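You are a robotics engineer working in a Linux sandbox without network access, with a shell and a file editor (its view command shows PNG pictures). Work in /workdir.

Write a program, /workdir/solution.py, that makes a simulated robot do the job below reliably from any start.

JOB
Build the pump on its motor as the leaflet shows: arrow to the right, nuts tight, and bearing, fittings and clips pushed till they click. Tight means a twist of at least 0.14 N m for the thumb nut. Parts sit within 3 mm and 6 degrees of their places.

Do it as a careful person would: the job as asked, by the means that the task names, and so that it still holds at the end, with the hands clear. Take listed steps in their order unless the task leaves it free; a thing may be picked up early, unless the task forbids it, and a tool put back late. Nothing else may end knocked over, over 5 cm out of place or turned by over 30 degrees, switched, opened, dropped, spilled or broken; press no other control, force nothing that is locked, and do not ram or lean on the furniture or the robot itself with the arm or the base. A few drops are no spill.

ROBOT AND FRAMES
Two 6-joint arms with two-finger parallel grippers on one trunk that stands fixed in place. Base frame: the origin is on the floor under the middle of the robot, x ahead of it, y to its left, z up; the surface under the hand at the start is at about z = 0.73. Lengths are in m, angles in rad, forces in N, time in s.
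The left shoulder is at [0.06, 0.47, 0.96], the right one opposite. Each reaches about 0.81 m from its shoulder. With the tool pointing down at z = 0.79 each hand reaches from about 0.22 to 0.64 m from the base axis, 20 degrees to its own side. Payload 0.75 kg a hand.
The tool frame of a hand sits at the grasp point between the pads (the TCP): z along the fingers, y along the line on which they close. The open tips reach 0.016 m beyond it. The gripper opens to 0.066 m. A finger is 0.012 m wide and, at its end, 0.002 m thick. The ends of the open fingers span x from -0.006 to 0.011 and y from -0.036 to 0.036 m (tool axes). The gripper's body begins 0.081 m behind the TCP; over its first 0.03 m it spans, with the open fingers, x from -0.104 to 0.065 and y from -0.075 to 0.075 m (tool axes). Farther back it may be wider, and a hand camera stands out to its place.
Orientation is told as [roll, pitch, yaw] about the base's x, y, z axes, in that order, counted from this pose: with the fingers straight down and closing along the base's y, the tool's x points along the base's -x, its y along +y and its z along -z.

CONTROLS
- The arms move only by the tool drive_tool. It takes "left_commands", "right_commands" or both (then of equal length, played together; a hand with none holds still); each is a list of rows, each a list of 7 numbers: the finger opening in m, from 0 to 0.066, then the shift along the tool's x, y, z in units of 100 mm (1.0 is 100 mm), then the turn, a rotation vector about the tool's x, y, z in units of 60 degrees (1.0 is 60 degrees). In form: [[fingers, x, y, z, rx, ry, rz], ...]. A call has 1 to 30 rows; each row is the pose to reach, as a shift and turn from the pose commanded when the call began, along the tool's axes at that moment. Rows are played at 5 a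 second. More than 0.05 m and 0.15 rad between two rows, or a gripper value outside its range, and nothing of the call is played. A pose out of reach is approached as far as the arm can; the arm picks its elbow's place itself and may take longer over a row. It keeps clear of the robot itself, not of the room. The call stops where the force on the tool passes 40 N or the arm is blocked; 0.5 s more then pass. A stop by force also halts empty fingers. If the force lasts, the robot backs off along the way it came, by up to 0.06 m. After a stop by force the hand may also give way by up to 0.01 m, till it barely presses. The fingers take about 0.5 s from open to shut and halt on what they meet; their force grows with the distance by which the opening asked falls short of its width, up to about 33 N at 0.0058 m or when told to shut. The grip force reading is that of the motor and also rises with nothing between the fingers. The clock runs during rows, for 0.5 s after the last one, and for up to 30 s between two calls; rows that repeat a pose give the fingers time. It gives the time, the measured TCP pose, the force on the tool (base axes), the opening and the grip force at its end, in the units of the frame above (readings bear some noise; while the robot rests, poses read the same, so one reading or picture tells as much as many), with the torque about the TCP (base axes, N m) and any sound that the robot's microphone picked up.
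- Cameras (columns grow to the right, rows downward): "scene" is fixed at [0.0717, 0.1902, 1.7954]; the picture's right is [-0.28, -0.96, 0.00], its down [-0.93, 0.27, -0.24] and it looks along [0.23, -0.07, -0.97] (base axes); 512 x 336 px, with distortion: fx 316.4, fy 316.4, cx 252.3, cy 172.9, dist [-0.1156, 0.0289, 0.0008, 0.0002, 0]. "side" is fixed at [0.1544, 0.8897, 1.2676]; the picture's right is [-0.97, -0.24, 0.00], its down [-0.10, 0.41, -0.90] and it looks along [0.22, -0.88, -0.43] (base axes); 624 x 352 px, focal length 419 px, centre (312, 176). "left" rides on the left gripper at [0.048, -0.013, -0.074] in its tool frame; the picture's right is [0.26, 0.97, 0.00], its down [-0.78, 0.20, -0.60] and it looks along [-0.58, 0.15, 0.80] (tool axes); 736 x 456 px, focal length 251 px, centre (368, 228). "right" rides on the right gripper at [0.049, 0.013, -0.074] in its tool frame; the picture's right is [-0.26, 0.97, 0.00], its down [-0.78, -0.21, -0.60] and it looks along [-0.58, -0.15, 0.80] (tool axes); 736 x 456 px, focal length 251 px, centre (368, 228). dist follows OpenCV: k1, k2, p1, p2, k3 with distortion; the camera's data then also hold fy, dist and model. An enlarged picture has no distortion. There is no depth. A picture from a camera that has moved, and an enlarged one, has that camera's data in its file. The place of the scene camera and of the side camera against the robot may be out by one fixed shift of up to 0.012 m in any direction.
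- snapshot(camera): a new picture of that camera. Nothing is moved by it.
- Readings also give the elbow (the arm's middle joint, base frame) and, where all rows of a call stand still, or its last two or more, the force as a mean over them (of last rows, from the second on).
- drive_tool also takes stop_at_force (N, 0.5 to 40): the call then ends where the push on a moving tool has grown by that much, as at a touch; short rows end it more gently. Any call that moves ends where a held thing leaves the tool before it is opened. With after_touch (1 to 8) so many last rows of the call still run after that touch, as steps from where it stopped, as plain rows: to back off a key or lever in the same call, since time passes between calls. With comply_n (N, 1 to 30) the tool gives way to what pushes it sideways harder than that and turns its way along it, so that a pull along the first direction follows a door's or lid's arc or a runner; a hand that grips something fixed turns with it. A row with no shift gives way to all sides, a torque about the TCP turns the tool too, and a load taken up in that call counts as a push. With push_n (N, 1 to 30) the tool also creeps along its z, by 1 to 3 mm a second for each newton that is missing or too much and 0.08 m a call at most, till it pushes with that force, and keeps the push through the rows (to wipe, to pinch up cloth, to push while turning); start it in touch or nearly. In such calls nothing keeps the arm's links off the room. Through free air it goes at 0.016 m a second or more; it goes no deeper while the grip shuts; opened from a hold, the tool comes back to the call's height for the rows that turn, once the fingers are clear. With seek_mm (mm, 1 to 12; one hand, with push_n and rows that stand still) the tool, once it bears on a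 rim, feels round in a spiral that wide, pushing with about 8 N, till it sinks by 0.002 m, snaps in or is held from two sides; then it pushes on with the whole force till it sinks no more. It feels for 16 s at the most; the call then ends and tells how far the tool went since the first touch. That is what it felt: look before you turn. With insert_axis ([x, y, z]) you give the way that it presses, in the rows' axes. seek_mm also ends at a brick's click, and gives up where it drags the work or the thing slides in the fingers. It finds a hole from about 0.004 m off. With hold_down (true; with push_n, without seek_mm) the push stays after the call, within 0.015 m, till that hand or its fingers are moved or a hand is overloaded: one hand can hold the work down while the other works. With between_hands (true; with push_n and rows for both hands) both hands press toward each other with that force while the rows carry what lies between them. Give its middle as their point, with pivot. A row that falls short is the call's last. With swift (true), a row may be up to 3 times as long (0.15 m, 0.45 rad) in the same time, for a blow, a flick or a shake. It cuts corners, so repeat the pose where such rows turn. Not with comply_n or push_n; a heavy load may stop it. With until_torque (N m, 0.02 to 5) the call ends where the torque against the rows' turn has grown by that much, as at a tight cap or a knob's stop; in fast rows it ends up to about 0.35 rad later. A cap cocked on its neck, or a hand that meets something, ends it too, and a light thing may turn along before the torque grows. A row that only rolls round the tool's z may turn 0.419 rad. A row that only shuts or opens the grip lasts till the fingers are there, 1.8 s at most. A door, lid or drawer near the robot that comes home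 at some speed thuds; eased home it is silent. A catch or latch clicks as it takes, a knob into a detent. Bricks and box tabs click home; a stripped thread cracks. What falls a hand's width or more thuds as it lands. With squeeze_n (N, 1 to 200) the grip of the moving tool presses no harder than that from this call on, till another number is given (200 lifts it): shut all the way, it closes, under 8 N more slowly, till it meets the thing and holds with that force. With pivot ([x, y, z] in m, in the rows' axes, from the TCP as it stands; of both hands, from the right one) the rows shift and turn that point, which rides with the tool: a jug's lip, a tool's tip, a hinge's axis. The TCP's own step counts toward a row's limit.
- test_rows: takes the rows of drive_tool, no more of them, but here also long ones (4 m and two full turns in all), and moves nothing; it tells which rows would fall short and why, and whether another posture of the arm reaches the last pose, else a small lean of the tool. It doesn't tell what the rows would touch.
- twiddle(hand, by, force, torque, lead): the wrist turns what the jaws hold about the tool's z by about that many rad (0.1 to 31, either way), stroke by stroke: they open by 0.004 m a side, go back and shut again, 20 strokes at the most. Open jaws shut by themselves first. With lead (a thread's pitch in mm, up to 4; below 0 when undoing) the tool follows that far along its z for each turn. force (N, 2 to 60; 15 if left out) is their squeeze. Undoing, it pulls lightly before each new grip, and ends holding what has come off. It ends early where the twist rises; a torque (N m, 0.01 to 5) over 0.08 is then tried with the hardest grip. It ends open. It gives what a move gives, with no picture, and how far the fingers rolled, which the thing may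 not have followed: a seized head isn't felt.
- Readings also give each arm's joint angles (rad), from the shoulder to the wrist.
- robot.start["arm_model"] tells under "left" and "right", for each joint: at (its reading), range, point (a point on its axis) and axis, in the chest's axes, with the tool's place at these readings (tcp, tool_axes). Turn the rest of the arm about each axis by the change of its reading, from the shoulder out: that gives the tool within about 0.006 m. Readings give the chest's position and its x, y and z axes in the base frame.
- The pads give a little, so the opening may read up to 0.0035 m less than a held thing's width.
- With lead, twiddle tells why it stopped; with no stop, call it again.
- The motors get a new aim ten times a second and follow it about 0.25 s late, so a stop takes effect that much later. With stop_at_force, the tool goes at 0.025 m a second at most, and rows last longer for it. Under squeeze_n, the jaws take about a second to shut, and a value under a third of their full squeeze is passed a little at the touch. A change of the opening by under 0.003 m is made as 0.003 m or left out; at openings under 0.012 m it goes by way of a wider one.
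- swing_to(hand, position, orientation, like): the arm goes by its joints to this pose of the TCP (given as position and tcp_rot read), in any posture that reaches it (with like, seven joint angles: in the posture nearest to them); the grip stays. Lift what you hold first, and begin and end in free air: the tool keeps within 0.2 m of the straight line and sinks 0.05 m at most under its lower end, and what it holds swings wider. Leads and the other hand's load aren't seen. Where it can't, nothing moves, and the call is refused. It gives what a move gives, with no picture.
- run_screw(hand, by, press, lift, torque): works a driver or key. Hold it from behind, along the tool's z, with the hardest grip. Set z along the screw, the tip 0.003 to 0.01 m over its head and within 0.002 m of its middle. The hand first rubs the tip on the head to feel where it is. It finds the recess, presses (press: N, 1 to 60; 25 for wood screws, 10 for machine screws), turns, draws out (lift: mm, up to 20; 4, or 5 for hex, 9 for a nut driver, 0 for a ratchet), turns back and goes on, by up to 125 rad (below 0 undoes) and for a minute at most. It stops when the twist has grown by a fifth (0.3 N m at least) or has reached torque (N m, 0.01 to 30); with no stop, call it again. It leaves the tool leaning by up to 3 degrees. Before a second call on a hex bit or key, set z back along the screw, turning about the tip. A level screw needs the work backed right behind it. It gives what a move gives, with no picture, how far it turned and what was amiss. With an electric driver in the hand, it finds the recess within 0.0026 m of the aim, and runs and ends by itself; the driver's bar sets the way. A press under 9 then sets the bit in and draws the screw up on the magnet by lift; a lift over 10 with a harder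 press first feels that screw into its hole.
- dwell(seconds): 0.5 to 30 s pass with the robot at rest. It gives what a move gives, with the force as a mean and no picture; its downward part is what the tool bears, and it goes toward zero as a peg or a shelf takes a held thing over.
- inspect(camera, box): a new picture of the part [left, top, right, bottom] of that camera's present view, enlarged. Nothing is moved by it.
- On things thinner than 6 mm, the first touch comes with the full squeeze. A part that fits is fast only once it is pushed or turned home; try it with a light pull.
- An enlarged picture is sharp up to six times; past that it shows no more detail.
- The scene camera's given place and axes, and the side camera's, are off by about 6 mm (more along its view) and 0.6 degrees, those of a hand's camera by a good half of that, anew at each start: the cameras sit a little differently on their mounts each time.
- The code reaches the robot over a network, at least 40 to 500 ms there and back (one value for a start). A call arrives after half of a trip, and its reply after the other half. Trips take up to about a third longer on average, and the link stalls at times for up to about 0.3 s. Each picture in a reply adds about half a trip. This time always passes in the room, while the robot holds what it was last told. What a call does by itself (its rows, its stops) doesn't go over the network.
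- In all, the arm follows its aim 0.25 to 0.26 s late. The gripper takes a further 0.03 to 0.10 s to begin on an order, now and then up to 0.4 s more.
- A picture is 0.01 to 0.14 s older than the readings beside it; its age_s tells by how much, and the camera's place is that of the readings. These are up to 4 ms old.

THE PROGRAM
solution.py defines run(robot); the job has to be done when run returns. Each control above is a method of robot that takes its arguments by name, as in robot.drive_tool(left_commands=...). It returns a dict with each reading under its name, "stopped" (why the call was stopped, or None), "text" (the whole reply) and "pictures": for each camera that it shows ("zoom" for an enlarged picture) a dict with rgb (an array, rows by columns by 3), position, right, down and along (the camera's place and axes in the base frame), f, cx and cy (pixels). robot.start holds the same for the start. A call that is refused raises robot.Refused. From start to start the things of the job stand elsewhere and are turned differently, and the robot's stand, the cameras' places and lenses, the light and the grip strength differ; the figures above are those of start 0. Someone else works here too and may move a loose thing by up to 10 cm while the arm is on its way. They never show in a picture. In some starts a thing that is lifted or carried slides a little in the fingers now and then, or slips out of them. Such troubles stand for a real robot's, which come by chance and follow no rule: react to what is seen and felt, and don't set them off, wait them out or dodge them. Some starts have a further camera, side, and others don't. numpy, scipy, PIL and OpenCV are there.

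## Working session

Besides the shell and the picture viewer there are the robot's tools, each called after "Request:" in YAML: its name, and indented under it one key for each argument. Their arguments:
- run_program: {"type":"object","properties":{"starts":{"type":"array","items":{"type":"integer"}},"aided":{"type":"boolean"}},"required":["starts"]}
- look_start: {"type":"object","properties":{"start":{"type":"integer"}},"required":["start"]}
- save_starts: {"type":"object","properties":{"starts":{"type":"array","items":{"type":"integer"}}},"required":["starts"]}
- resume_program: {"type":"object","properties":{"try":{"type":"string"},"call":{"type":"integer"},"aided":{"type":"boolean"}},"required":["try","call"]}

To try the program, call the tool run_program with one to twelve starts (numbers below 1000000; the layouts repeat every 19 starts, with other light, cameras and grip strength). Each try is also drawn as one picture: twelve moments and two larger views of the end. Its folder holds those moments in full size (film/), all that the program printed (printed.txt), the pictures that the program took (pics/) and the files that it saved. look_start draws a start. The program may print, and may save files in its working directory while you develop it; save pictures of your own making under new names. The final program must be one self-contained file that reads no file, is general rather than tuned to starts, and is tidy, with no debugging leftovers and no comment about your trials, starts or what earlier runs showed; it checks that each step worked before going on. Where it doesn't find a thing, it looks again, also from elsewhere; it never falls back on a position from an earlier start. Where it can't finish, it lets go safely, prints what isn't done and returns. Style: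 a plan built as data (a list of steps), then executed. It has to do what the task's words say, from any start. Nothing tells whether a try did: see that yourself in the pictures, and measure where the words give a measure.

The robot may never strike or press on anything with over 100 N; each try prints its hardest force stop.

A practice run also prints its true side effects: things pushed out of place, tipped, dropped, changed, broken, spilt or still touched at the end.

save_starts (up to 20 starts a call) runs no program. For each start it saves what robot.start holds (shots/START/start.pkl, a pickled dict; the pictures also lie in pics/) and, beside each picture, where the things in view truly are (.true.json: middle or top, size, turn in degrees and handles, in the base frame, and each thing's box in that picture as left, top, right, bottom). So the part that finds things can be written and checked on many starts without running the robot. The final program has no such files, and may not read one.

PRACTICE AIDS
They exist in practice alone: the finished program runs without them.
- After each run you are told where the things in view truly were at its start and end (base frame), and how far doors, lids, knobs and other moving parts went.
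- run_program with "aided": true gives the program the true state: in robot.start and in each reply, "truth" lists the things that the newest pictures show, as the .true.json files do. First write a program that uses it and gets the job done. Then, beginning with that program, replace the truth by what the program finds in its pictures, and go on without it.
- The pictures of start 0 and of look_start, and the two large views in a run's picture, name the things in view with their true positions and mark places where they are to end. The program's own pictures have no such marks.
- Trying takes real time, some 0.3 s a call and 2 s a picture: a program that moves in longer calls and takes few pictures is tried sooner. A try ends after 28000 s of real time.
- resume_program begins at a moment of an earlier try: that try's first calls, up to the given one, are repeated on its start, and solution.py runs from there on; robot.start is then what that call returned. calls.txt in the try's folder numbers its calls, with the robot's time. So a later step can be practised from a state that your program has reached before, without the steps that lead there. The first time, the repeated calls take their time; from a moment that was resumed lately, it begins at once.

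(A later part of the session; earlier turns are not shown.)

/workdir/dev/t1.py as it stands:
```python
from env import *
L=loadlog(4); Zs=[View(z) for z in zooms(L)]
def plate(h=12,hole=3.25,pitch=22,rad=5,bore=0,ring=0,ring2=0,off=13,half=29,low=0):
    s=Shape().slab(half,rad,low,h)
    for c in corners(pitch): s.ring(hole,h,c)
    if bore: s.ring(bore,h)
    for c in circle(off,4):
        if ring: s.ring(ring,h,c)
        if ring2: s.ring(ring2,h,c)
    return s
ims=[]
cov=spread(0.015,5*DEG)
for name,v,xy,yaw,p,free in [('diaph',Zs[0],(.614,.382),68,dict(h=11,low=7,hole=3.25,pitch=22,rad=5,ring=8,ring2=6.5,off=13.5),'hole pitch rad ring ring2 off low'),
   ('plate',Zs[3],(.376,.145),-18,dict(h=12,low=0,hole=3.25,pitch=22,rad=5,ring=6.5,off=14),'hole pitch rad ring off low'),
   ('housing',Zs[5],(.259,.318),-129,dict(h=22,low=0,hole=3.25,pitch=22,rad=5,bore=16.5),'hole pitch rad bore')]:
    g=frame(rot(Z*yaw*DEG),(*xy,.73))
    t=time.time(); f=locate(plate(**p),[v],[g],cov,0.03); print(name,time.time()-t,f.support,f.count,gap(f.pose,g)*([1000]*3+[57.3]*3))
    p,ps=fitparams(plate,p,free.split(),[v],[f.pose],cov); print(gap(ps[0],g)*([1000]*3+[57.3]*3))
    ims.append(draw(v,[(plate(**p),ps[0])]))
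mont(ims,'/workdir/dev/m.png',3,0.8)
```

```bash
cd /workdir; cat src/d_view.py src/f_kin.py dev/env.py dev/base0.py dev/mont.py
```

```text
# ---------------------------------------------------------------- pictures and model fitting

BINS = 12


class View:
    """A picture without distortion, and its camera's pose in some frame."""

    def __init__(self, picture, pose=None):
        self.rgb = np.asarray(picture["rgb"])
        self.f, self.centre = picture["f"], np.array([picture["cx"], picture["cy"]]) - 0.5
        self.size = np.array(self.rgb.shape[1::-1])
        axes = np.array([picture["right"], picture["down"], picture["along"]]).T
        self.pose = frame(Rotation.from_matrix(axes).as_matrix(), picture["position"]) if pose is None else pose
        self.cache = {}

    def placed(self, pose):
        view = object.__new__(View)
        view.__dict__.update(self.__dict__, pose=pose)
        return view

    def project(self, points):
        local = apply(inv(self.pose), points)
        depth = np.maximum(local[..., 2:], 1e-4)
        return self.centre + self.f * local[..., :2] / depth, depth[..., 0]

    def rays(self, pixels):
        flat = (np.asarray(pixels, float) - self.centre) / self.f
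        return np.concatenate([flat, np.ones_like(flat[..., :1])], axis=-1) @ self.pose[:3, :3].T

    def on_plane(self, pixels, z):
        rays = self.rays(pixels)
        return self.pose[:3, 3] + rays * (z - self.pose[2, 3]) / np.minimum(rays[..., 2:], -1e-6)

    def holds(self, pixels, border=3):
        return np.all((pixels > border) & (pixels < self.size - 1 - border), axis=-1)

    def smooth(self):
        if "smooth" not in self.cache:
            self.cache["smooth"] = cv2.GaussianBlur(self.rgb.astype(np.float32), (0, 0), 1.0)
        return self.cache["smooth"]

    def colours(self, points):
        return sample(self.smooth(), self.project(points)[0][None])[0]

    def slopes(self):
        """The picture's slopes along columns and rows, in units of its grain."""
        if "slopes" not in self.cache:
            mix = np.array([[1, 1, 1], [1.5, -1.5, 0], [0.75, 0.75, -1.5]], np.float32)
            image = np.sqrt(self.smooth() + 12) @ mix.T
            pair = [cv2.Sobel(image, cv2.CV_32F, *order, ksize=3) for order in ((1, 0), (0, 1))]
            grain = np.quantile(np.sqrt((pair[0] ** 2 + pair[1] ** 2).sum(axis=2))[::3, ::3], 0.4)
            self.cache["slopes"] = [slope / max(float(grain), 0.4) for slope in pair]
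        return self.cache["slopes"]

    def responses(self, cell):
        """For each direction a coarse map of how clearly an edge runs across it nearby."""
        if cell not in self.cache:
            gx, gy = self.slopes()
            xx, yy, xy = (cv2.blur((a * b).sum(axis=2), (3, 3)) for a, b in ((gx, gx), (gy, gy), (gx, gy)))
            strength = np.sqrt(np.hypot(xx - yy, 2 * xy))
            clear = (strength ** 2 / (strength ** 2 + 16)).astype(np.float32)
            direction = 0.5 * np.arctan2(2 * xy, xx - yy)
            maps = []
            for k in range(BINS):
                facing = np.clip((np.cos(2 * (direction - k * np.pi / BINS)) - 0.7) / 0.25, 0, 1)
                near = cv2.dilate((clear * facing).astype(np.float32), np.ones((cell | 1, cell | 1)))
                near = cv2.GaussianBlur(near, (0, 0), 0.45 * cell)
                maps.append(near[cell // 2::cell, cell // 2::cell])
            maps = np.array(maps)
            self.cache[cell] = maps - 0.5 * cv2.blur(maps.mean(axis=0), (5, 5))
        return self.cache[cell]


def sample(image, pixels):
    return cv2.remap(image, pixels.astype(np.float32), None, cv2.INTER_LINEAR, borderMode=cv2.BORDER_REPLICATE)


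class Trace:
    """The model's edge points that a view should show, and the picture's edges beside them."""

    def __init__(self, shape, pose, view, blockers=None, spacing=5, border=4):
        eye = view.pose[:3, 3]
        own_eye = apply(inv(pose), eye)
        points, tangents = shape.outline(own_eye)
        pixels, depth = view.project(apply(pose, points))
        along = view.project(apply(pose, points + 1e-4 * tangents))[0] - pixels
        length = np.linalg.norm(along, axis=1) * depth / view.f / 1e-4
        index = np.flatnonzero(view.holds(pixels, border) & (depth > 0.01) & (length > 0.15))
        index = index[~shape.hides(points[index], own_eye, -0.06 * MM)]
        if blockers is not None:
            index = index[~blockers.hides(apply(pose, points[index]), eye, 0.8 * MM)]
        cells = np.floor(pixels[index] / spacing) @ (1, 4096)
        index = index[np.sort(np.unique(cells, return_index=True)[1])]
        self.view, self.index, self.points = view, index, points[index]
        self.pixels, self.normals = pixels[index], unit(along[index])[:, ::-1] * (1, -1)
        self.offsets = self.strengths = np.zeros((0, 1))

    def search(self, reach):
        if not len(self.points):
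            return self
        steps = np.arange(-reach - 1, reach + 2)
        nx, ny = self.normals.T[:, :, None, None]
        line = self.pixels[:, None] + steps[:, None] * self.normals[:, None]
        beside = self.normals[:, None, ::-1] * (1, -1)
        gx, gy = (sum(sample(g, line + k * beside) for k in (-2, 0, 2)) / 3 for g in self.view.slopes())
        across = np.linalg.norm(gx * nx + gy * ny, axis=2)
        askew = np.linalg.norm(gx * ny - gy * nx, axis=2)
        before, here, after = across[:, :-2], across[:, 1:-1], across[:, 2:]
        peak = (here >= before) & (here > after) & (here > 1.7) & (askew[:, 1:-1] < 0.5 * here + 0.4)
        strength = np.where(peak & self.view.holds(line[:, 1:-1], 1), here, 0)
        fine = steps[1:-1] + 0.5 * (before - after) / np.minimum(before - 2 * here + after, -1e-6)
        best = np.argsort(-strength, axis=1)[:, :4]
        self.strengths = np.take_along_axis(strength, best, axis=1)
        self.offsets = np.take_along_axis(fine, best, axis=1)
        return self

    def misses(self, pose, scale):
        """For each point the distance in pixels to its likeliest edge, and that edge's weight."""
        pixels = self.view.project(apply(pose, self.points))[0]
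        miss = self.offsets - ((pixels - self.pixels) * self.normals).sum(axis=1, keepdims=True)
        clear = self.strengths ** 2 / (self.strengths ** 2 + 9)
        rank = self.strengths / (self.strengths.max(axis=1, keepdims=True) + 1e-9)
        weight = clear * rank ** 0.3 * np.exp(-0.5 * np.minimum(miss / scale, 30) ** 2)
        best = np.arange(len(miss)), weight.argmax(axis=1)
        return miss[best], weight[best]

    def jacobian(self, pose):
        view, points = self.view, apply(pose, self.points)
        local = apply(inv(view.pose), points)
        slope = np.column_stack([self.normals, -(self.normals * local[:, :2]).sum(axis=1) / local[:, 2]])
        slope = view.f / local[:, 2:] * slope @ view.pose[:3, :3].T
        return np.hstack([slope, np.cross(points - pose[:3, 3], slope)])


class Fit:
    """A model's pose, drawn onto the pictures' edges from a guess and held by a prior."""

    def __init__(self, shape, views, guess, prior, cov, blockers=None, reaches=(10, 5, 3)):
        self.pose, hold = guess, np.linalg.inv(cov)
        for reach in reaches:
            self.traces = [Trace(shape, self.pose, v, blockers).search(reach) for v in views]
            traces = [t for t in self.traces if len(t.points)]
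            for scale in np.geomspace(0.6 * reach, max(0.25 * reach, 1.0), 5):
                info, pull = hold.copy(), hold @ gap(prior, self.pose)
                for trace in traces:
                    miss, weight = trace.misses(self.pose, scale)
                    rows = trace.jacobian(self.pose)
                    weighted = rows.T * weight / (2.0 * scale) ** 2
                    info += weighted @ rows
                    pull += weighted @ miss
                self.pose = moved(self.pose, np.linalg.solve(info, pull))
        weights = np.concatenate([t.misses(self.pose, 1.5)[1] for t in traces] + [np.zeros(0)])
        off = gap(self.pose, prior)
        self.cov, self.count = np.linalg.inv(info), len(weights)
        self.support = float(weights.sum() / (len(weights) + 8))
        self.surprise = float(np.sqrt(off @ hold @ off))
        self.merit = self.support - 0.004 * self.surprise ** 2


def slides(shape, pose, view, reach, blockers=None, cell=4, count=3):
    """The best places for the model when it slides across the picture, as (score, pose)."""
    trace = Trace(shape, pose, view, blockers, spacing=2 * cell, border=-reach // 2)
    if len(trace.points) < 6:
        return []
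    span = int(reach / cell) + 1
    pad = 2 * span + 2
    maps = np.pad(view.responses(cell), ((0, 0), (pad, pad), (pad, pad)), constant_values=0.1)
    bins = np.round(np.arctan2(*trace.normals.T[::-1]) * BINS / np.pi).astype(int) % BINS
    cells = np.round((trace.pixels - cell // 2) / cell).astype(int) + pad - span
    score = sum(maps[k, v:v + 2 * span + 1, u:u + 2 * span + 1] for k, (u, v) in zip(bins, cells))
    score = (score / (len(bins) + 4)).astype(np.float32)
    peaks = np.argwhere(score >= cv2.dilate(score, np.ones((5, 5))))
    middle, depth = view.project(apply(pose, trace.points.mean(axis=0)))
    found = []
    for v, u in sorted(peaks, key=lambda p: -score[tuple(p)])[:count]:
        slide = view.rays(middle + (np.array([u, v]) - span) * cell) - view.rays(middle)
        found.append((float(score[v, u]), moved(pose, slide * depth)))
    return found


def locate(shape, views, guesses, cov, reach, blockers=None, tries=4):
    """The best fit of the model within about `reach` metres of one of the guesses."""
    view, starts = views[0], []
    for guess in guesses:
        pixels = int(min(reach * view.f / view.project(guess[:3, 3])[1], 300)) + 4
        starts += [(*found, guess) for found in slides(shape, guess, view, pixels, blockers)]
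    starts.sort(key=lambda start: -start[0])
    starts = [s for s in starts[:tries] if s[0] > 0.7 * starts[0][0]] or [(0, guesses[0], guesses[0])]
    fits = [Fit(shape, views, pose, guess, cov, blockers, (16, 10, 5, 3)) for _, pose, guess in starts]
    return max(fits, key=lambda fit: fit.merit)
# ---------------------------------------------------------------- arm geometry

JOINTS = [0, 1, 3, 4, 5, 6]
FINGERS_DOWN = np.diag([-1.0, 1.0, -1.0])


class Linkage:
    """Waist, shoulder, elbow and a spherical wrist, from the robot's own account of them."""

    def __init__(self, model, chest):
        self.zero, self.limits, points, axes = (np.array(model[key], float)[JOINTS]
                                                for key in ("at", "range", "point", "axis"))
        self.points, self.axes = points + chest, unit(axes)
        tool_axes = Rotation.from_matrix(np.transpose(model["tool_axes"])).as_matrix()
        self.tool = frame(tool_axes, np.add(model["tcp"], chest))
        straight_wrist = self.zero * (1, 1, 1, 0, 0, 0)
        self.tool, self.points, self.axes = self.forward(straight_wrist)
        self.zero = straight_wrist
        self.shoulder = self.points[1]
        self.upper, self.fore = self.points[2] - self.shoulder, self.points[4] - self.points[2]
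        self.length = norm(self.upper) + norm(self.fore)
        self.wrist_in_tool = apply(inv(self.tool), self.points[4])

    def forward(self, angles):
        """The tool's pose, and a point and the direction of each joint's axis."""
        chain, points, axes = np.eye(4), [], []
        for point, axis, angle in zip(self.points, self.axes, angles - self.zero):
            points.append(apply(chain, point))
            axes.append(chain[:3, :3] @ axis)
            spin = rot(axis * angle)
            chain = chain @ frame(spin, point - spin @ point)
        return chain @ self.tool, np.array(points), np.array(axes)

    def jacobian(self, angles):
        tool, points, axes = self.forward(angles)
        return np.hstack([np.cross(axes, tool[:3, 3] - points), axes]).T

    def slack(self, pose):
        """How much farther the wrist could go from the shoulder."""
        return self.length - norm(apply(pose, self.wrist_in_tool) - self.shoulder)

    def solve(self, pose):
        """Joint angles for the pose with the elbow up, or None where it is out of reach."""
        def about(axis, a, b):
            return np.arctan2(axis @ np.cross(a, b), a @ b - (a @ axis) * (b @ axis))
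        reach = apply(pose, self.wrist_in_tool) - self.shoulder
        cosine = (reach @ reach - self.upper @ self.upper - self.fore @ self.fore) / (
            2 * norm(self.upper) * norm(self.fore))
        if abs(cosine) >= 1:
            return None
        waist_axis, pitch_axis, elbow_axis, roll_axis, bend_axis, spin_axis = self.axes
        elbow = np.arccos(cosine) - about(elbow_axis, self.upper, self.fore)
        waist = about(waist_axis, self.upper + self.fore, reach)
        pitch = about(pitch_axis, self.upper + rot(elbow_axis * elbow) @ self.fore, rot(-waist_axis * waist) @ reach)
        arm = rot(waist_axis * waist) @ rot(pitch_axis * pitch) @ rot(elbow_axis * elbow)
        basis = np.column_stack([roll_axis, bend_axis, np.cross(roll_axis, bend_axis)])
        rest = basis.T @ arm.T @ pose[:3, :3] @ self.tool[:3, :3].T @ basis
        wrist = (np.arctan2(rest[1, 0], -rest[2, 0]), np.arccos(np.clip(rest[0, 0], -1, 1)),
                 np.arctan2(rest[0, 1], rest[0, 2]) * np.sign(spin_axis @ roll_axis))
        return self.zero + (waist, pitch, elbow, *wrist)
import glob,sys,pickle,os,json,time
for _f in sorted(glob.glob('/workdir/src/*.py')):
    exec(compile(open(_f).read(),_f,'exec'),globals())
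np.set_printoptions(precision=3,suppress=True,linewidth=170)
sys.path.insert(0,'/workdir/dev')
from mont import mont
def draw(view,items,gamma=0.7,blockers=None):
    im=(255*(view.rgb[:,:,::-1]/255.)**gamma).astype(np.uint8).copy()
    for shape,pose in items:
        t=Trace(shape,pose,view,blockers).search(3)
        if not len(t.points): continue
        m,w=t.misses(pose,1.5)
        for p,ww in zip(t.pixels,w):
            cv2.circle(im,(int(p[0]*16),int(p[1]*16)),20,(0,255,0) if ww>0.3 else (255,0,255),-1,cv2.LINE_AA,4)
    return im
def loadlog(n):
    d=glob.glob(f'/workdir/runs/{n:03d}_*')[0]
    return pickle.load(open(d+'/log.pkl','rb'))
def zooms(log): return [r['pictures']['zoom'] for n,k,r in log if n=='inspect']
def fitparams(build,params,free,views,poses,cov,iters=4,reach=(12,8,5,3,3),blockers=None,sig=2.0):
    """joint fit of shape parameters and one pose per view"""
    params=dict(params); p0=dict(params); pri=list(poses); poses=list(poses); hold=np.linalg.inv(cov)
    for R in reach:
        sh=build(**params); alts=[build(**{**params,k:params[k]+1e-3}) for k in free]
        n=len(free); N=n+6*len(views)
        data=[]
        for v,P in zip(views,poses):
            t=Trace(sh,P,v,blockers,spacing=3).search(R); eye=apply(inv(P),v.pose[:3,3])
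            base=sh.outline(eye)[0]
            D=np.array([(a.outline(eye)[0][t.index]-t.points)/1e-3 if len(a.outline(eye)[0])==len(base) else 0*t.points for a in alts]).reshape(n,len(t.index),3)
            data.append((t,t.points.copy(),D))
        dp=np.zeros(n)
        for scale in np.geomspace(.6*R,max(.25*R,.8),6):
            H=np.zeros((N,N)); g=np.zeros(N); H[:n,:n]+=np.eye(n)/sig**2; g[:n]+=np.array([p0[k]-params[k] for k in free]-dp)/sig**2
            for i,(t,pts,D) in enumerate(data):
                t.points=pts+np.tensordot(dp,D,1); P=poses[i]
                m,w=t.misses(P,scale); J=t.jacobian(P); Jp=np.einsum('ij,kij->ik',J[:,:3]@P[:3,:3],D)
                A=np.zeros((len(m),N)); A[:,:n]=Jp; A[:,n+6*i:n+6*i+6]=J
                H+=(A.T*w)@A/scale**2; g+=(A.T*w)@m/scale**2
                s=slice(n+6*i,n+6*i+6); H[s,s]+=hold; g[s]+=hold@gap(pri[i],P)
            d=np.linalg.solve(H,g); dp+=d[:n]
            poses=[moved(P,d[n+6*i:n+6*i+6]) for i,P in enumerate(poses)]
        for k,x in zip(free,dp): params[k]+=x
    sd=np.sqrt(np.diag(np.linalg.inv(H))[:n])
    print(', '.join(f'{k}={params[k]:.2f}({s:.2f})' for k,s in zip(free,sd)))
    return params,poses
import numpy as np, pickle, os, time
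from scipy.spatial.transform import Rotation as Rot
np.set_printoptions(precision=4,suppress=True,linewidth=160)
DOWN=np.diag([-1.,1,-1])
def rv(v): return Rot.from_rotvec(v).as_matrix()
def lg(R): return Rot.from_matrix(R).as_rotvec()
def rpy(a): return Rot.from_euler('xyz',a).as_matrix()@DOWN
def T(R,p):
    M=np.eye(4); M[:3,:3]=R; M[:3,3]=p; return M
def pose(r,h): return T(rpy(r[h+'_tcp_rot']),r[h+'_position'])
class Bot:
    def __init__(s,robot):
        s.robot=robot; s.r=robot.start; s.g={'left':.066,'right':.066}; s.log=[]
        s.log.append(('start',{},robot.start))
    def call(s,name,**k):
        t=time.time()
        r=getattr(s.robot,name)(**k)
        s.log.append((name,k,r))
        if 'left_position' in r: s.r=r
        r['wall']=time.time()-t
        return r
    def pose(s,h): return pose(s.r,h)
    def rows(s,h,M,step=.04,turn=.13,hold=0,n=None):
        P=s.pose(h); d=P[:3,:3].T@(M[:3,3]-P[:3,3]); w=lg(P[:3,:3].T@M[:3,:3])
        n=n or int(max(1,np.ceil(max(np.linalg.norm(d)/step,np.linalg.norm(w)/turn))))
        R=[[s.g[h],*(d*(i+1)/n*10),*(w*(i+1)/n/np.radians(60))] for i in range(n)]
        return [[float(x) for x in r] for r in R+[R[-1]]*hold]
    def go(s,h,M,step=.04,turn=.13,hold=0,n=None,**k):
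        return s.call('drive_tool',**{h+'_commands':s.rows(h,M,step,turn,hold,n)},**k)
    def grip(s,h,g,**k):
        s.g[h]=g
        return s.call('drive_tool',**{h+'_commands':[[g,0,0,0,0,0,0]]*2},**k)
    def save(s,n='log.pkl'):
        pickle.dump(s.log,open(n,'wb'))
CAMS={}
def campose(c): return T(np.array([c['right'],c['down'],c['along']]).T,c['position'])
def hand_eye(start,h): return np.linalg.inv(pose(start,h))@campose(start['pictures'][h])
def proj(c,p):
    d=np.asarray(p)-c['position']; z=d@c['along']
    return np.array([c['cx']+c['f']*(d@c['right'])/z, c['cy']+c['f']*(d@c['down'])/z])
def zoom_at(b,h,p,zoom):
    if h in('left','right'):
        C=b.pose(h)@hand_eye(b.robot.start,h); c=dict(position=C[:3,3],right=C[:3,0],down=C[:3,1],along=C[:3,2],f=250.6,cx=368,cy=228); W,H=736,456
    else:
        c=b.robot.start['pictures'][h]; H,W=c['rgb'].shape[:2]
    u,v=proj(c,p); w,hh=W/2/zoom,H/2/zoom
    u=np.clip(u,w,W-w); v=np.clip(v,hh,H-hh)
    return b.call('inspect',camera=h,box=[int(u-w),int(v-hh),int(u+w),int(v+hh)])
import sys, cv2, numpy as np
def mont(files, out, cols=3, scale=1.0, label=True, gamma=1.0):
    ims=[]
    for f in files:
        im=cv2.imread(f) if isinstance(f,str) else f
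        if im is None: continue
        if scale!=1: im=cv2.resize(im,None,fx=scale,fy=scale,interpolation=cv2.INTER_AREA if scale<1 else cv2.INTER_CUBIC)
        if gamma!=1: im=(255*(im/255.)**gamma).astype(np.uint8)
        if label and isinstance(f,str): cv2.putText(im,'/'.join(f.split('/')[-3:]).replace('pics/',''),(3,12),0,0.4,(0,255,255),1)
        ims.append(im)
    h=max(i.shape[0] for i in ims); w=max(i.shape[1] for i in ims)
    rows=(len(ims)+cols-1)//cols
    M=np.zeros((rows*h,cols*w,3),np.uint8)
    for k,i in enumerate(ims):
        r,c=divmod(k,cols); M[r*h:r*h+i.shape[0],c*w:c*w+i.shape[1]]=i
    cv2.imwrite(out,M)
if __name__=='__main__':
    mont(sys.argv[5:],sys.argv[1],int(sys.argv[2]),float(sys.argv[3]),gamma=float(sys.argv[4]))
```

View /workdir/start0/pics/000_scene.png

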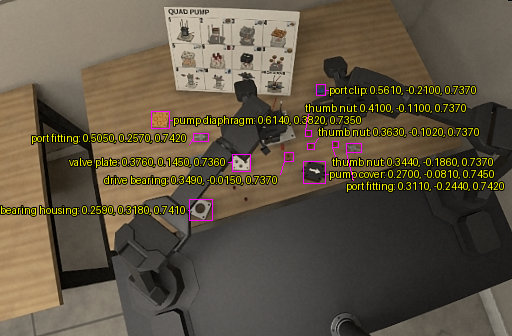

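```bash
cd /workdir; cat solution.py; cat dev/t2.py dev/t3.py; ls runs/004_start0/pics runs/010_start0/pics runs/002_start0/pics runs/003_start0/pics | head -120
```

```text
import sys,os
sys.path.insert(0,'/workdir/dev')
import base0 as B
from env import *
np.set_printoptions(precision=1,linewidth=250)
def run(robot):
    b=B.Bot(robot); st=robot.start
    b.go('left',frame(rot(Z*-.8)@FINGERS_DOWN,(.35,.3,.95))); b.go('right',frame(rot(Z*.8)@FINGERS_DOWN,(.33,-.3,.95)))
    for h,xy in(('left',(.45,.42)),('right',(.45,-.42))):
        b.go(h,frame(FINGERS_DOWN,(*xy,.84)))
        for g in(.066,.04,.02,0):
            b.grip(h,g); b.call('inspect',camera=h,box=[246,150,490,302]); 
            if g in(.066,0): b.call('snapshot',camera=h)
    b.grip('left',.066); b.grip('right',.066)
    E=B.hand_eye(st,'right')
    for yaw in(-.8,-.8-1.57):
        b.go('left',frame(rot(Z*yaw)@FINGERS_DOWN,(.36,.07,.98)))
        R=rot(Z*(1.57-.8))@rot(Y*-1.0)@FINGERS_DOWN if 1 else 0
        tgt=np.array([.36,.07,1.03]); ray=R@E[:3,:3]@unit([0,-.3,1])
        b.go('right',frame(R,tgt-ray*.27-R@E[:3,3])); B.zoom_at(b,'right',tgt,2.0); B.zoom_at(b,'right',tgt-[0,0,.04],5.0)
    b.go('right',frame(rot(Z*.8)@FINGERS_DOWN,(.33,-.3,.95)))
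    h='left'; L=Linkage(st['arm_model'][h],st['chest position']); b.grip(h,0)
    b.go(h,frame(FINGERS_DOWN,(.45,.42,.95)))
    b.go(h,frame(rot(Z*-.3)@rot(Y*-.3)@FINGERS_DOWN,(.48,.40,.78))); b.call('dwell',seconds=20)
    q0=L.solve(b.pose(h)); cur=np.zeros(6); data=[]
    def send(ds):
        nonlocal cur
        A=L.forward(q0+cur)[0]; rows=[]
        for d in ds:
            D=inv(A)@L.forward(q0+d)[0]; rows.append([0,*map(float,D[:3,3]*10),*map(float,rotvec(D)/(60*DEG))])
        cur=np.array(ds[-1]); r=b.call('drive_tool',left_commands=rows)
        data.append((q0+cur,L.solve(b.pose(h)),np.array(r['left_mean force']+r['left_torque']),b.pose(h),r['stopped']))
    P0=L.forward(q0)[0]
    for dz in(10,20,30,40,45,50,55,60): d0=L.solve(moved(P0,[0,0,-dz*MM]))-q0; send([d0]*4); b.call('inspect',camera=h,box=[0,0,736,456])
    for j in range(6):
        for k in(1,2,1,0,-1,-2,-1,0): send([d0+np.eye(6)[j]*k*(.012,.006,.008,.025,.02,.04)[j]]*4)
    send([d0/2,d0*0,d0*0,d0*0])
    pickle.dump((L.__dict__,data),open('data.pkl','wb'))
    b.save()
from env import *
from t1 import plate, Zs
print('----')
ims=[]
cov=spread(0.015,4*DEG)
K=np.array([1000]*3+[57.3]*3)
def run(name,build,vs,gs,p,free,cov=cov,reach=(16,12,8,5,3,3)):
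    ps=[locate(build(**p),[v],[g],cov,0.02).pose for v,g in zip(vs,gs)]
    print(name); p,ps=fitparams(build,p,free.split(),vs,ps,cov,reach=reach)
    for v,P,g in zip(vs,ps,gs): print('   ',gap(P,g)*K); ims.append(draw(v,[(build(**p),P)]))
def F(x,y,yaw,z=.73): return frame(rot(Z*yaw*DEG),(x,y,z))
run('diaph',plate,[Zs[0]],[F(.614,.382,68)],dict(h=11,low=7,hole=3.1,pitch=22,rad=5,ring=8.6,ring2=6.8,off=14),'hole ring ring2 off')
run('housing',plate,[Zs[5]],[F(.259,.318,-129)],dict(h=22,low=0,hole=3.1,pitch=22,rad=5,bore=17.2),'hole bore')
def cart(r=6,h=17,ch=.6,r2=4.6,h2=18):
    return Shape().drum(r-ch,0,r,ch,rims=(True,False)).drum(r,ch,r,h-ch,rims=(True,True)).drum(r,h-ch,r-ch,h,rims=(False,False)).drum(r2,h,r2,h2-.4,rims=(True,False)).ring(r2,h2-.4)
run('cart',cart,[Zs[4]],[F(.295,.192,0)],dict(r=6,h=17,ch=.6,r2=4.6,h2=18),'h r2')
def nut(r=10,h=11,low=3,hole=2.6): return Shape().drum(r,low,r,14).ring(hole,14)
run('nut',nut,[Zs[7]],[F(.344,-.186,0)],dict(r=10,low=4,hole=2.7),'low hole')
def bearing(r=14.5,a=13.2,b=10.2,c=8.8,d=4.2,low=0,h=14): return Shape().drum(r,low,r,h).ring(a,h).ring(b,h).ring(c,h).ring(d,h)
run('bearing',bearing,[Zs[9]],[F(.349,-.015,0)],dict(r=14.5,a=13.2,b=10.2,c=8.8,d=4.2,low=0),'a b c d low')
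def cover(tip=19,tail=19,neck=4,w=3,W=9,hole=3.1,pr=8.5,pz=15,fr=11.5,f0=37,f1=39.5):
    s=Shape().slab(29,5,0,30)
    for c in corners(22): s.ring(hole,30,c)
    s.loop([(tip,0),(neck,W),(neck,w),(-tail,w),(-tail,-w),(neck,-w),(neck,-W)],30)
    port=Shape().drum(pr,29,pr,f0,rims=(True,False)).drum(fr,f0,fr,f1)
    for sg in(1,-1): s.add(port,frame(rot(Y*sg*90*DEG),(0,0,pz*MM)))
    return s
for yaw in (-123,):
  run('cover',cover,[Zs[8]],[F(.27,-.081,yaw+90+0*180)],dict(tip=19,tail=19,neck=4,w=3,W=9,hole=3.1,pr=8.5,pz=15,fr=11.5,f0=37,f1=39.5),'tip tail neck w W hole pr pz fr f0 f1')
def clip(t=6.5,w=14,head=22,leg=9,top=18,z=34):
    s=Shape()
    s.loop([(w,0),(w,z),(-w,z),(-w,0),(-leg-2,0),(-leg,2.5),(-leg,top),(leg,top),(leg,2.5),(leg+2,0)],2*t).line((-w,head,2*t),(w,head,2*t))
    s.block([(w,top),(w,z),(-w,z),(-w,top)],0,2*t).line((-w,z,0),(w,z,0))
    return s
mont(ims,'/workdir/dev/m.png',3,0.8)
from env import *
L=loadlog(5); Zs=[View(z) for z in zooms(L)]
K=np.array([1000]*3+[57.3]*3)
def motor(B=55,By=62,scy=53,low=0,bh=8,cr=34,ch=28,mr=27,f0=72,f1=78,fh=29,sr=4,sh=91,st=2.5,top=158,scr=45,sd=4.2,thr=14):
    s=Shape().prism(np.array(corners(1.))*(B,By),low,bh).drum(cr,bh,cr,ch).drum(mr,ch,mr,f0,rims=(True,False)).slab(fh,5,f0,f1)
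    s.drum(sr,f1,sr,sh-.8,rims=(False,True)).ring(sr-.8,sh)
    for c in corners(22):
        s.drum(st,f1,st,top-st,c,rims=(False,False)).ball(st,(*c,top-st))
    for c in np.array(corners(1.))*(scr,scy): s.ring(sd,bh+1,c)
    return s
if __name__=='__main__':
    v=Zs[11]
    p=dict(B=55,By=62,low=0,bh=8,cr=38,ch=32,mr=29.7,f0=85,f1=90,sr=4,sh=101,st=2.4,top=167,scr=46,scy=53,sd=4.3)
    f=locate(motor(**p),[v],[frame(rot(Z*a*DEG),(.46,0,.73)) for a in range(-20,21,4)],spread((.05,.05,.005),(.01,.01,.1)),0.08)
    print(f.pose[:3,3],rotvec(f.pose)/DEG,f.support)
    M=f.pose
    vs=[Zs[i] for i in(0,2,4,6,8,10,11)]
    ps=[]
    for v in vs:
        cov=spread(0.005,3*DEG,lever=M[:3,3]-v.pose[:3,3])
        gs=[moved(M,[0,0,0,*r]) for r in np.vstack([np.zeros(3),np.eye(3)*.05,-np.eye(3)*.05])]
        f=locate(motor(**p),[v],gs,cov,0.04,tries=8); ps.append(f.pose); print(f.support,gap(f.pose,M)*K)
    p,ps=fitparams(motor,p,[k for k in p if k!='bh'],vs,ps,spread(.01,3*DEG),reach=(12,10,8,8,8,5,5,5,3,3,3),sig=3)
    mont([draw(v,[(motor(**p),P)]) for v,P in zip(vs,ps)][:6],'/workdir/dev/m.png',3,0.85)
runs/002_start0/pics:
000_left.json
000_left.png
000_right.json
000_right.png
000_scene.json
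000_scene.png
000_side.json
000_side.png
001_zoom.json
001_zoom.png
002_zoom.json
002_zoom.png
003_zoom.json
003_zoom.png
004_zoom.json
004_zoom.png
005_zoom.json
005_zoom.png
006_zoom.json
006_zoom.png
007_zoom.json
007_zoom.png

runs/003_start0/pics:
000_left.json
000_left.png
000_right.json
000_right.png
000_scene.json
000_scene.png
000_side.json
000_side.png
005_left.json
005_left.png
006_scene.json
006_scene.png
007_zoom.json
007_zoom.png
008_zoom.json
008_zoom.png
009_zoom.json
009_zoom.png
010_zoom.json
010_zoom.png
011_zoom.json
011_zoom.png
012_zoom.json
012_zoom.png
013_zoom.json
013_zoom.png
014_zoom.json
014_zoom.png
015_zoom.json
015_zoom.png
016_zoom.json
016_zoom.png
018_zoom.json
018_zoom.png
019_zoom.json
019_zoom.png

runs/004_start0/pics:
000_left.json
000_left.png
000_right.json
000_right.png
000_scene.json
000_scene.png
000_side.json
000_side.png
007_left.json
007_left.png
008_zoom.json
008_zoom.png
013_left.json
013_left.png
014_zoom.json
014_zoom.png
019_left.json
019_left.png
020_zoom.json
020_zoom.png
025_left.json
025_left.png
026_zoom.json
026_zoom.png
031_left.json
031_left.png
032_zoom.json
032_zoom.png
037_left.json
037_left.png
038_zoom.json
038_zoom.png
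044_right.json
044_right.png
046_zoom.json
046_zoom.png
050_right.json
050_right.png
051_zoom.json
051_zoom.png
056_right.json
056_right.png
057_zoom.json
057_zoom.png
062_right.json
062_right.png
063_zoom.json
063_zoom.png
068_right.json
068_right.png
070_zoom.json
070_zoom.png
075_right.json
075_right.png
076_zoom.json
076_zoom.png
```

```bash
cd /workdir; python3 dev/mont.py dev/m.png 3 0.8 0.7 runs/004_start0/pics/*zoom.png; python3 dev/mont.py dev/m2.png 3 0.8 0.8 runs/003_start0/pics/0{07,08,09,10,11,12,13,14,15,16,18,19}_zoom.png
```

```text
(no output)
```

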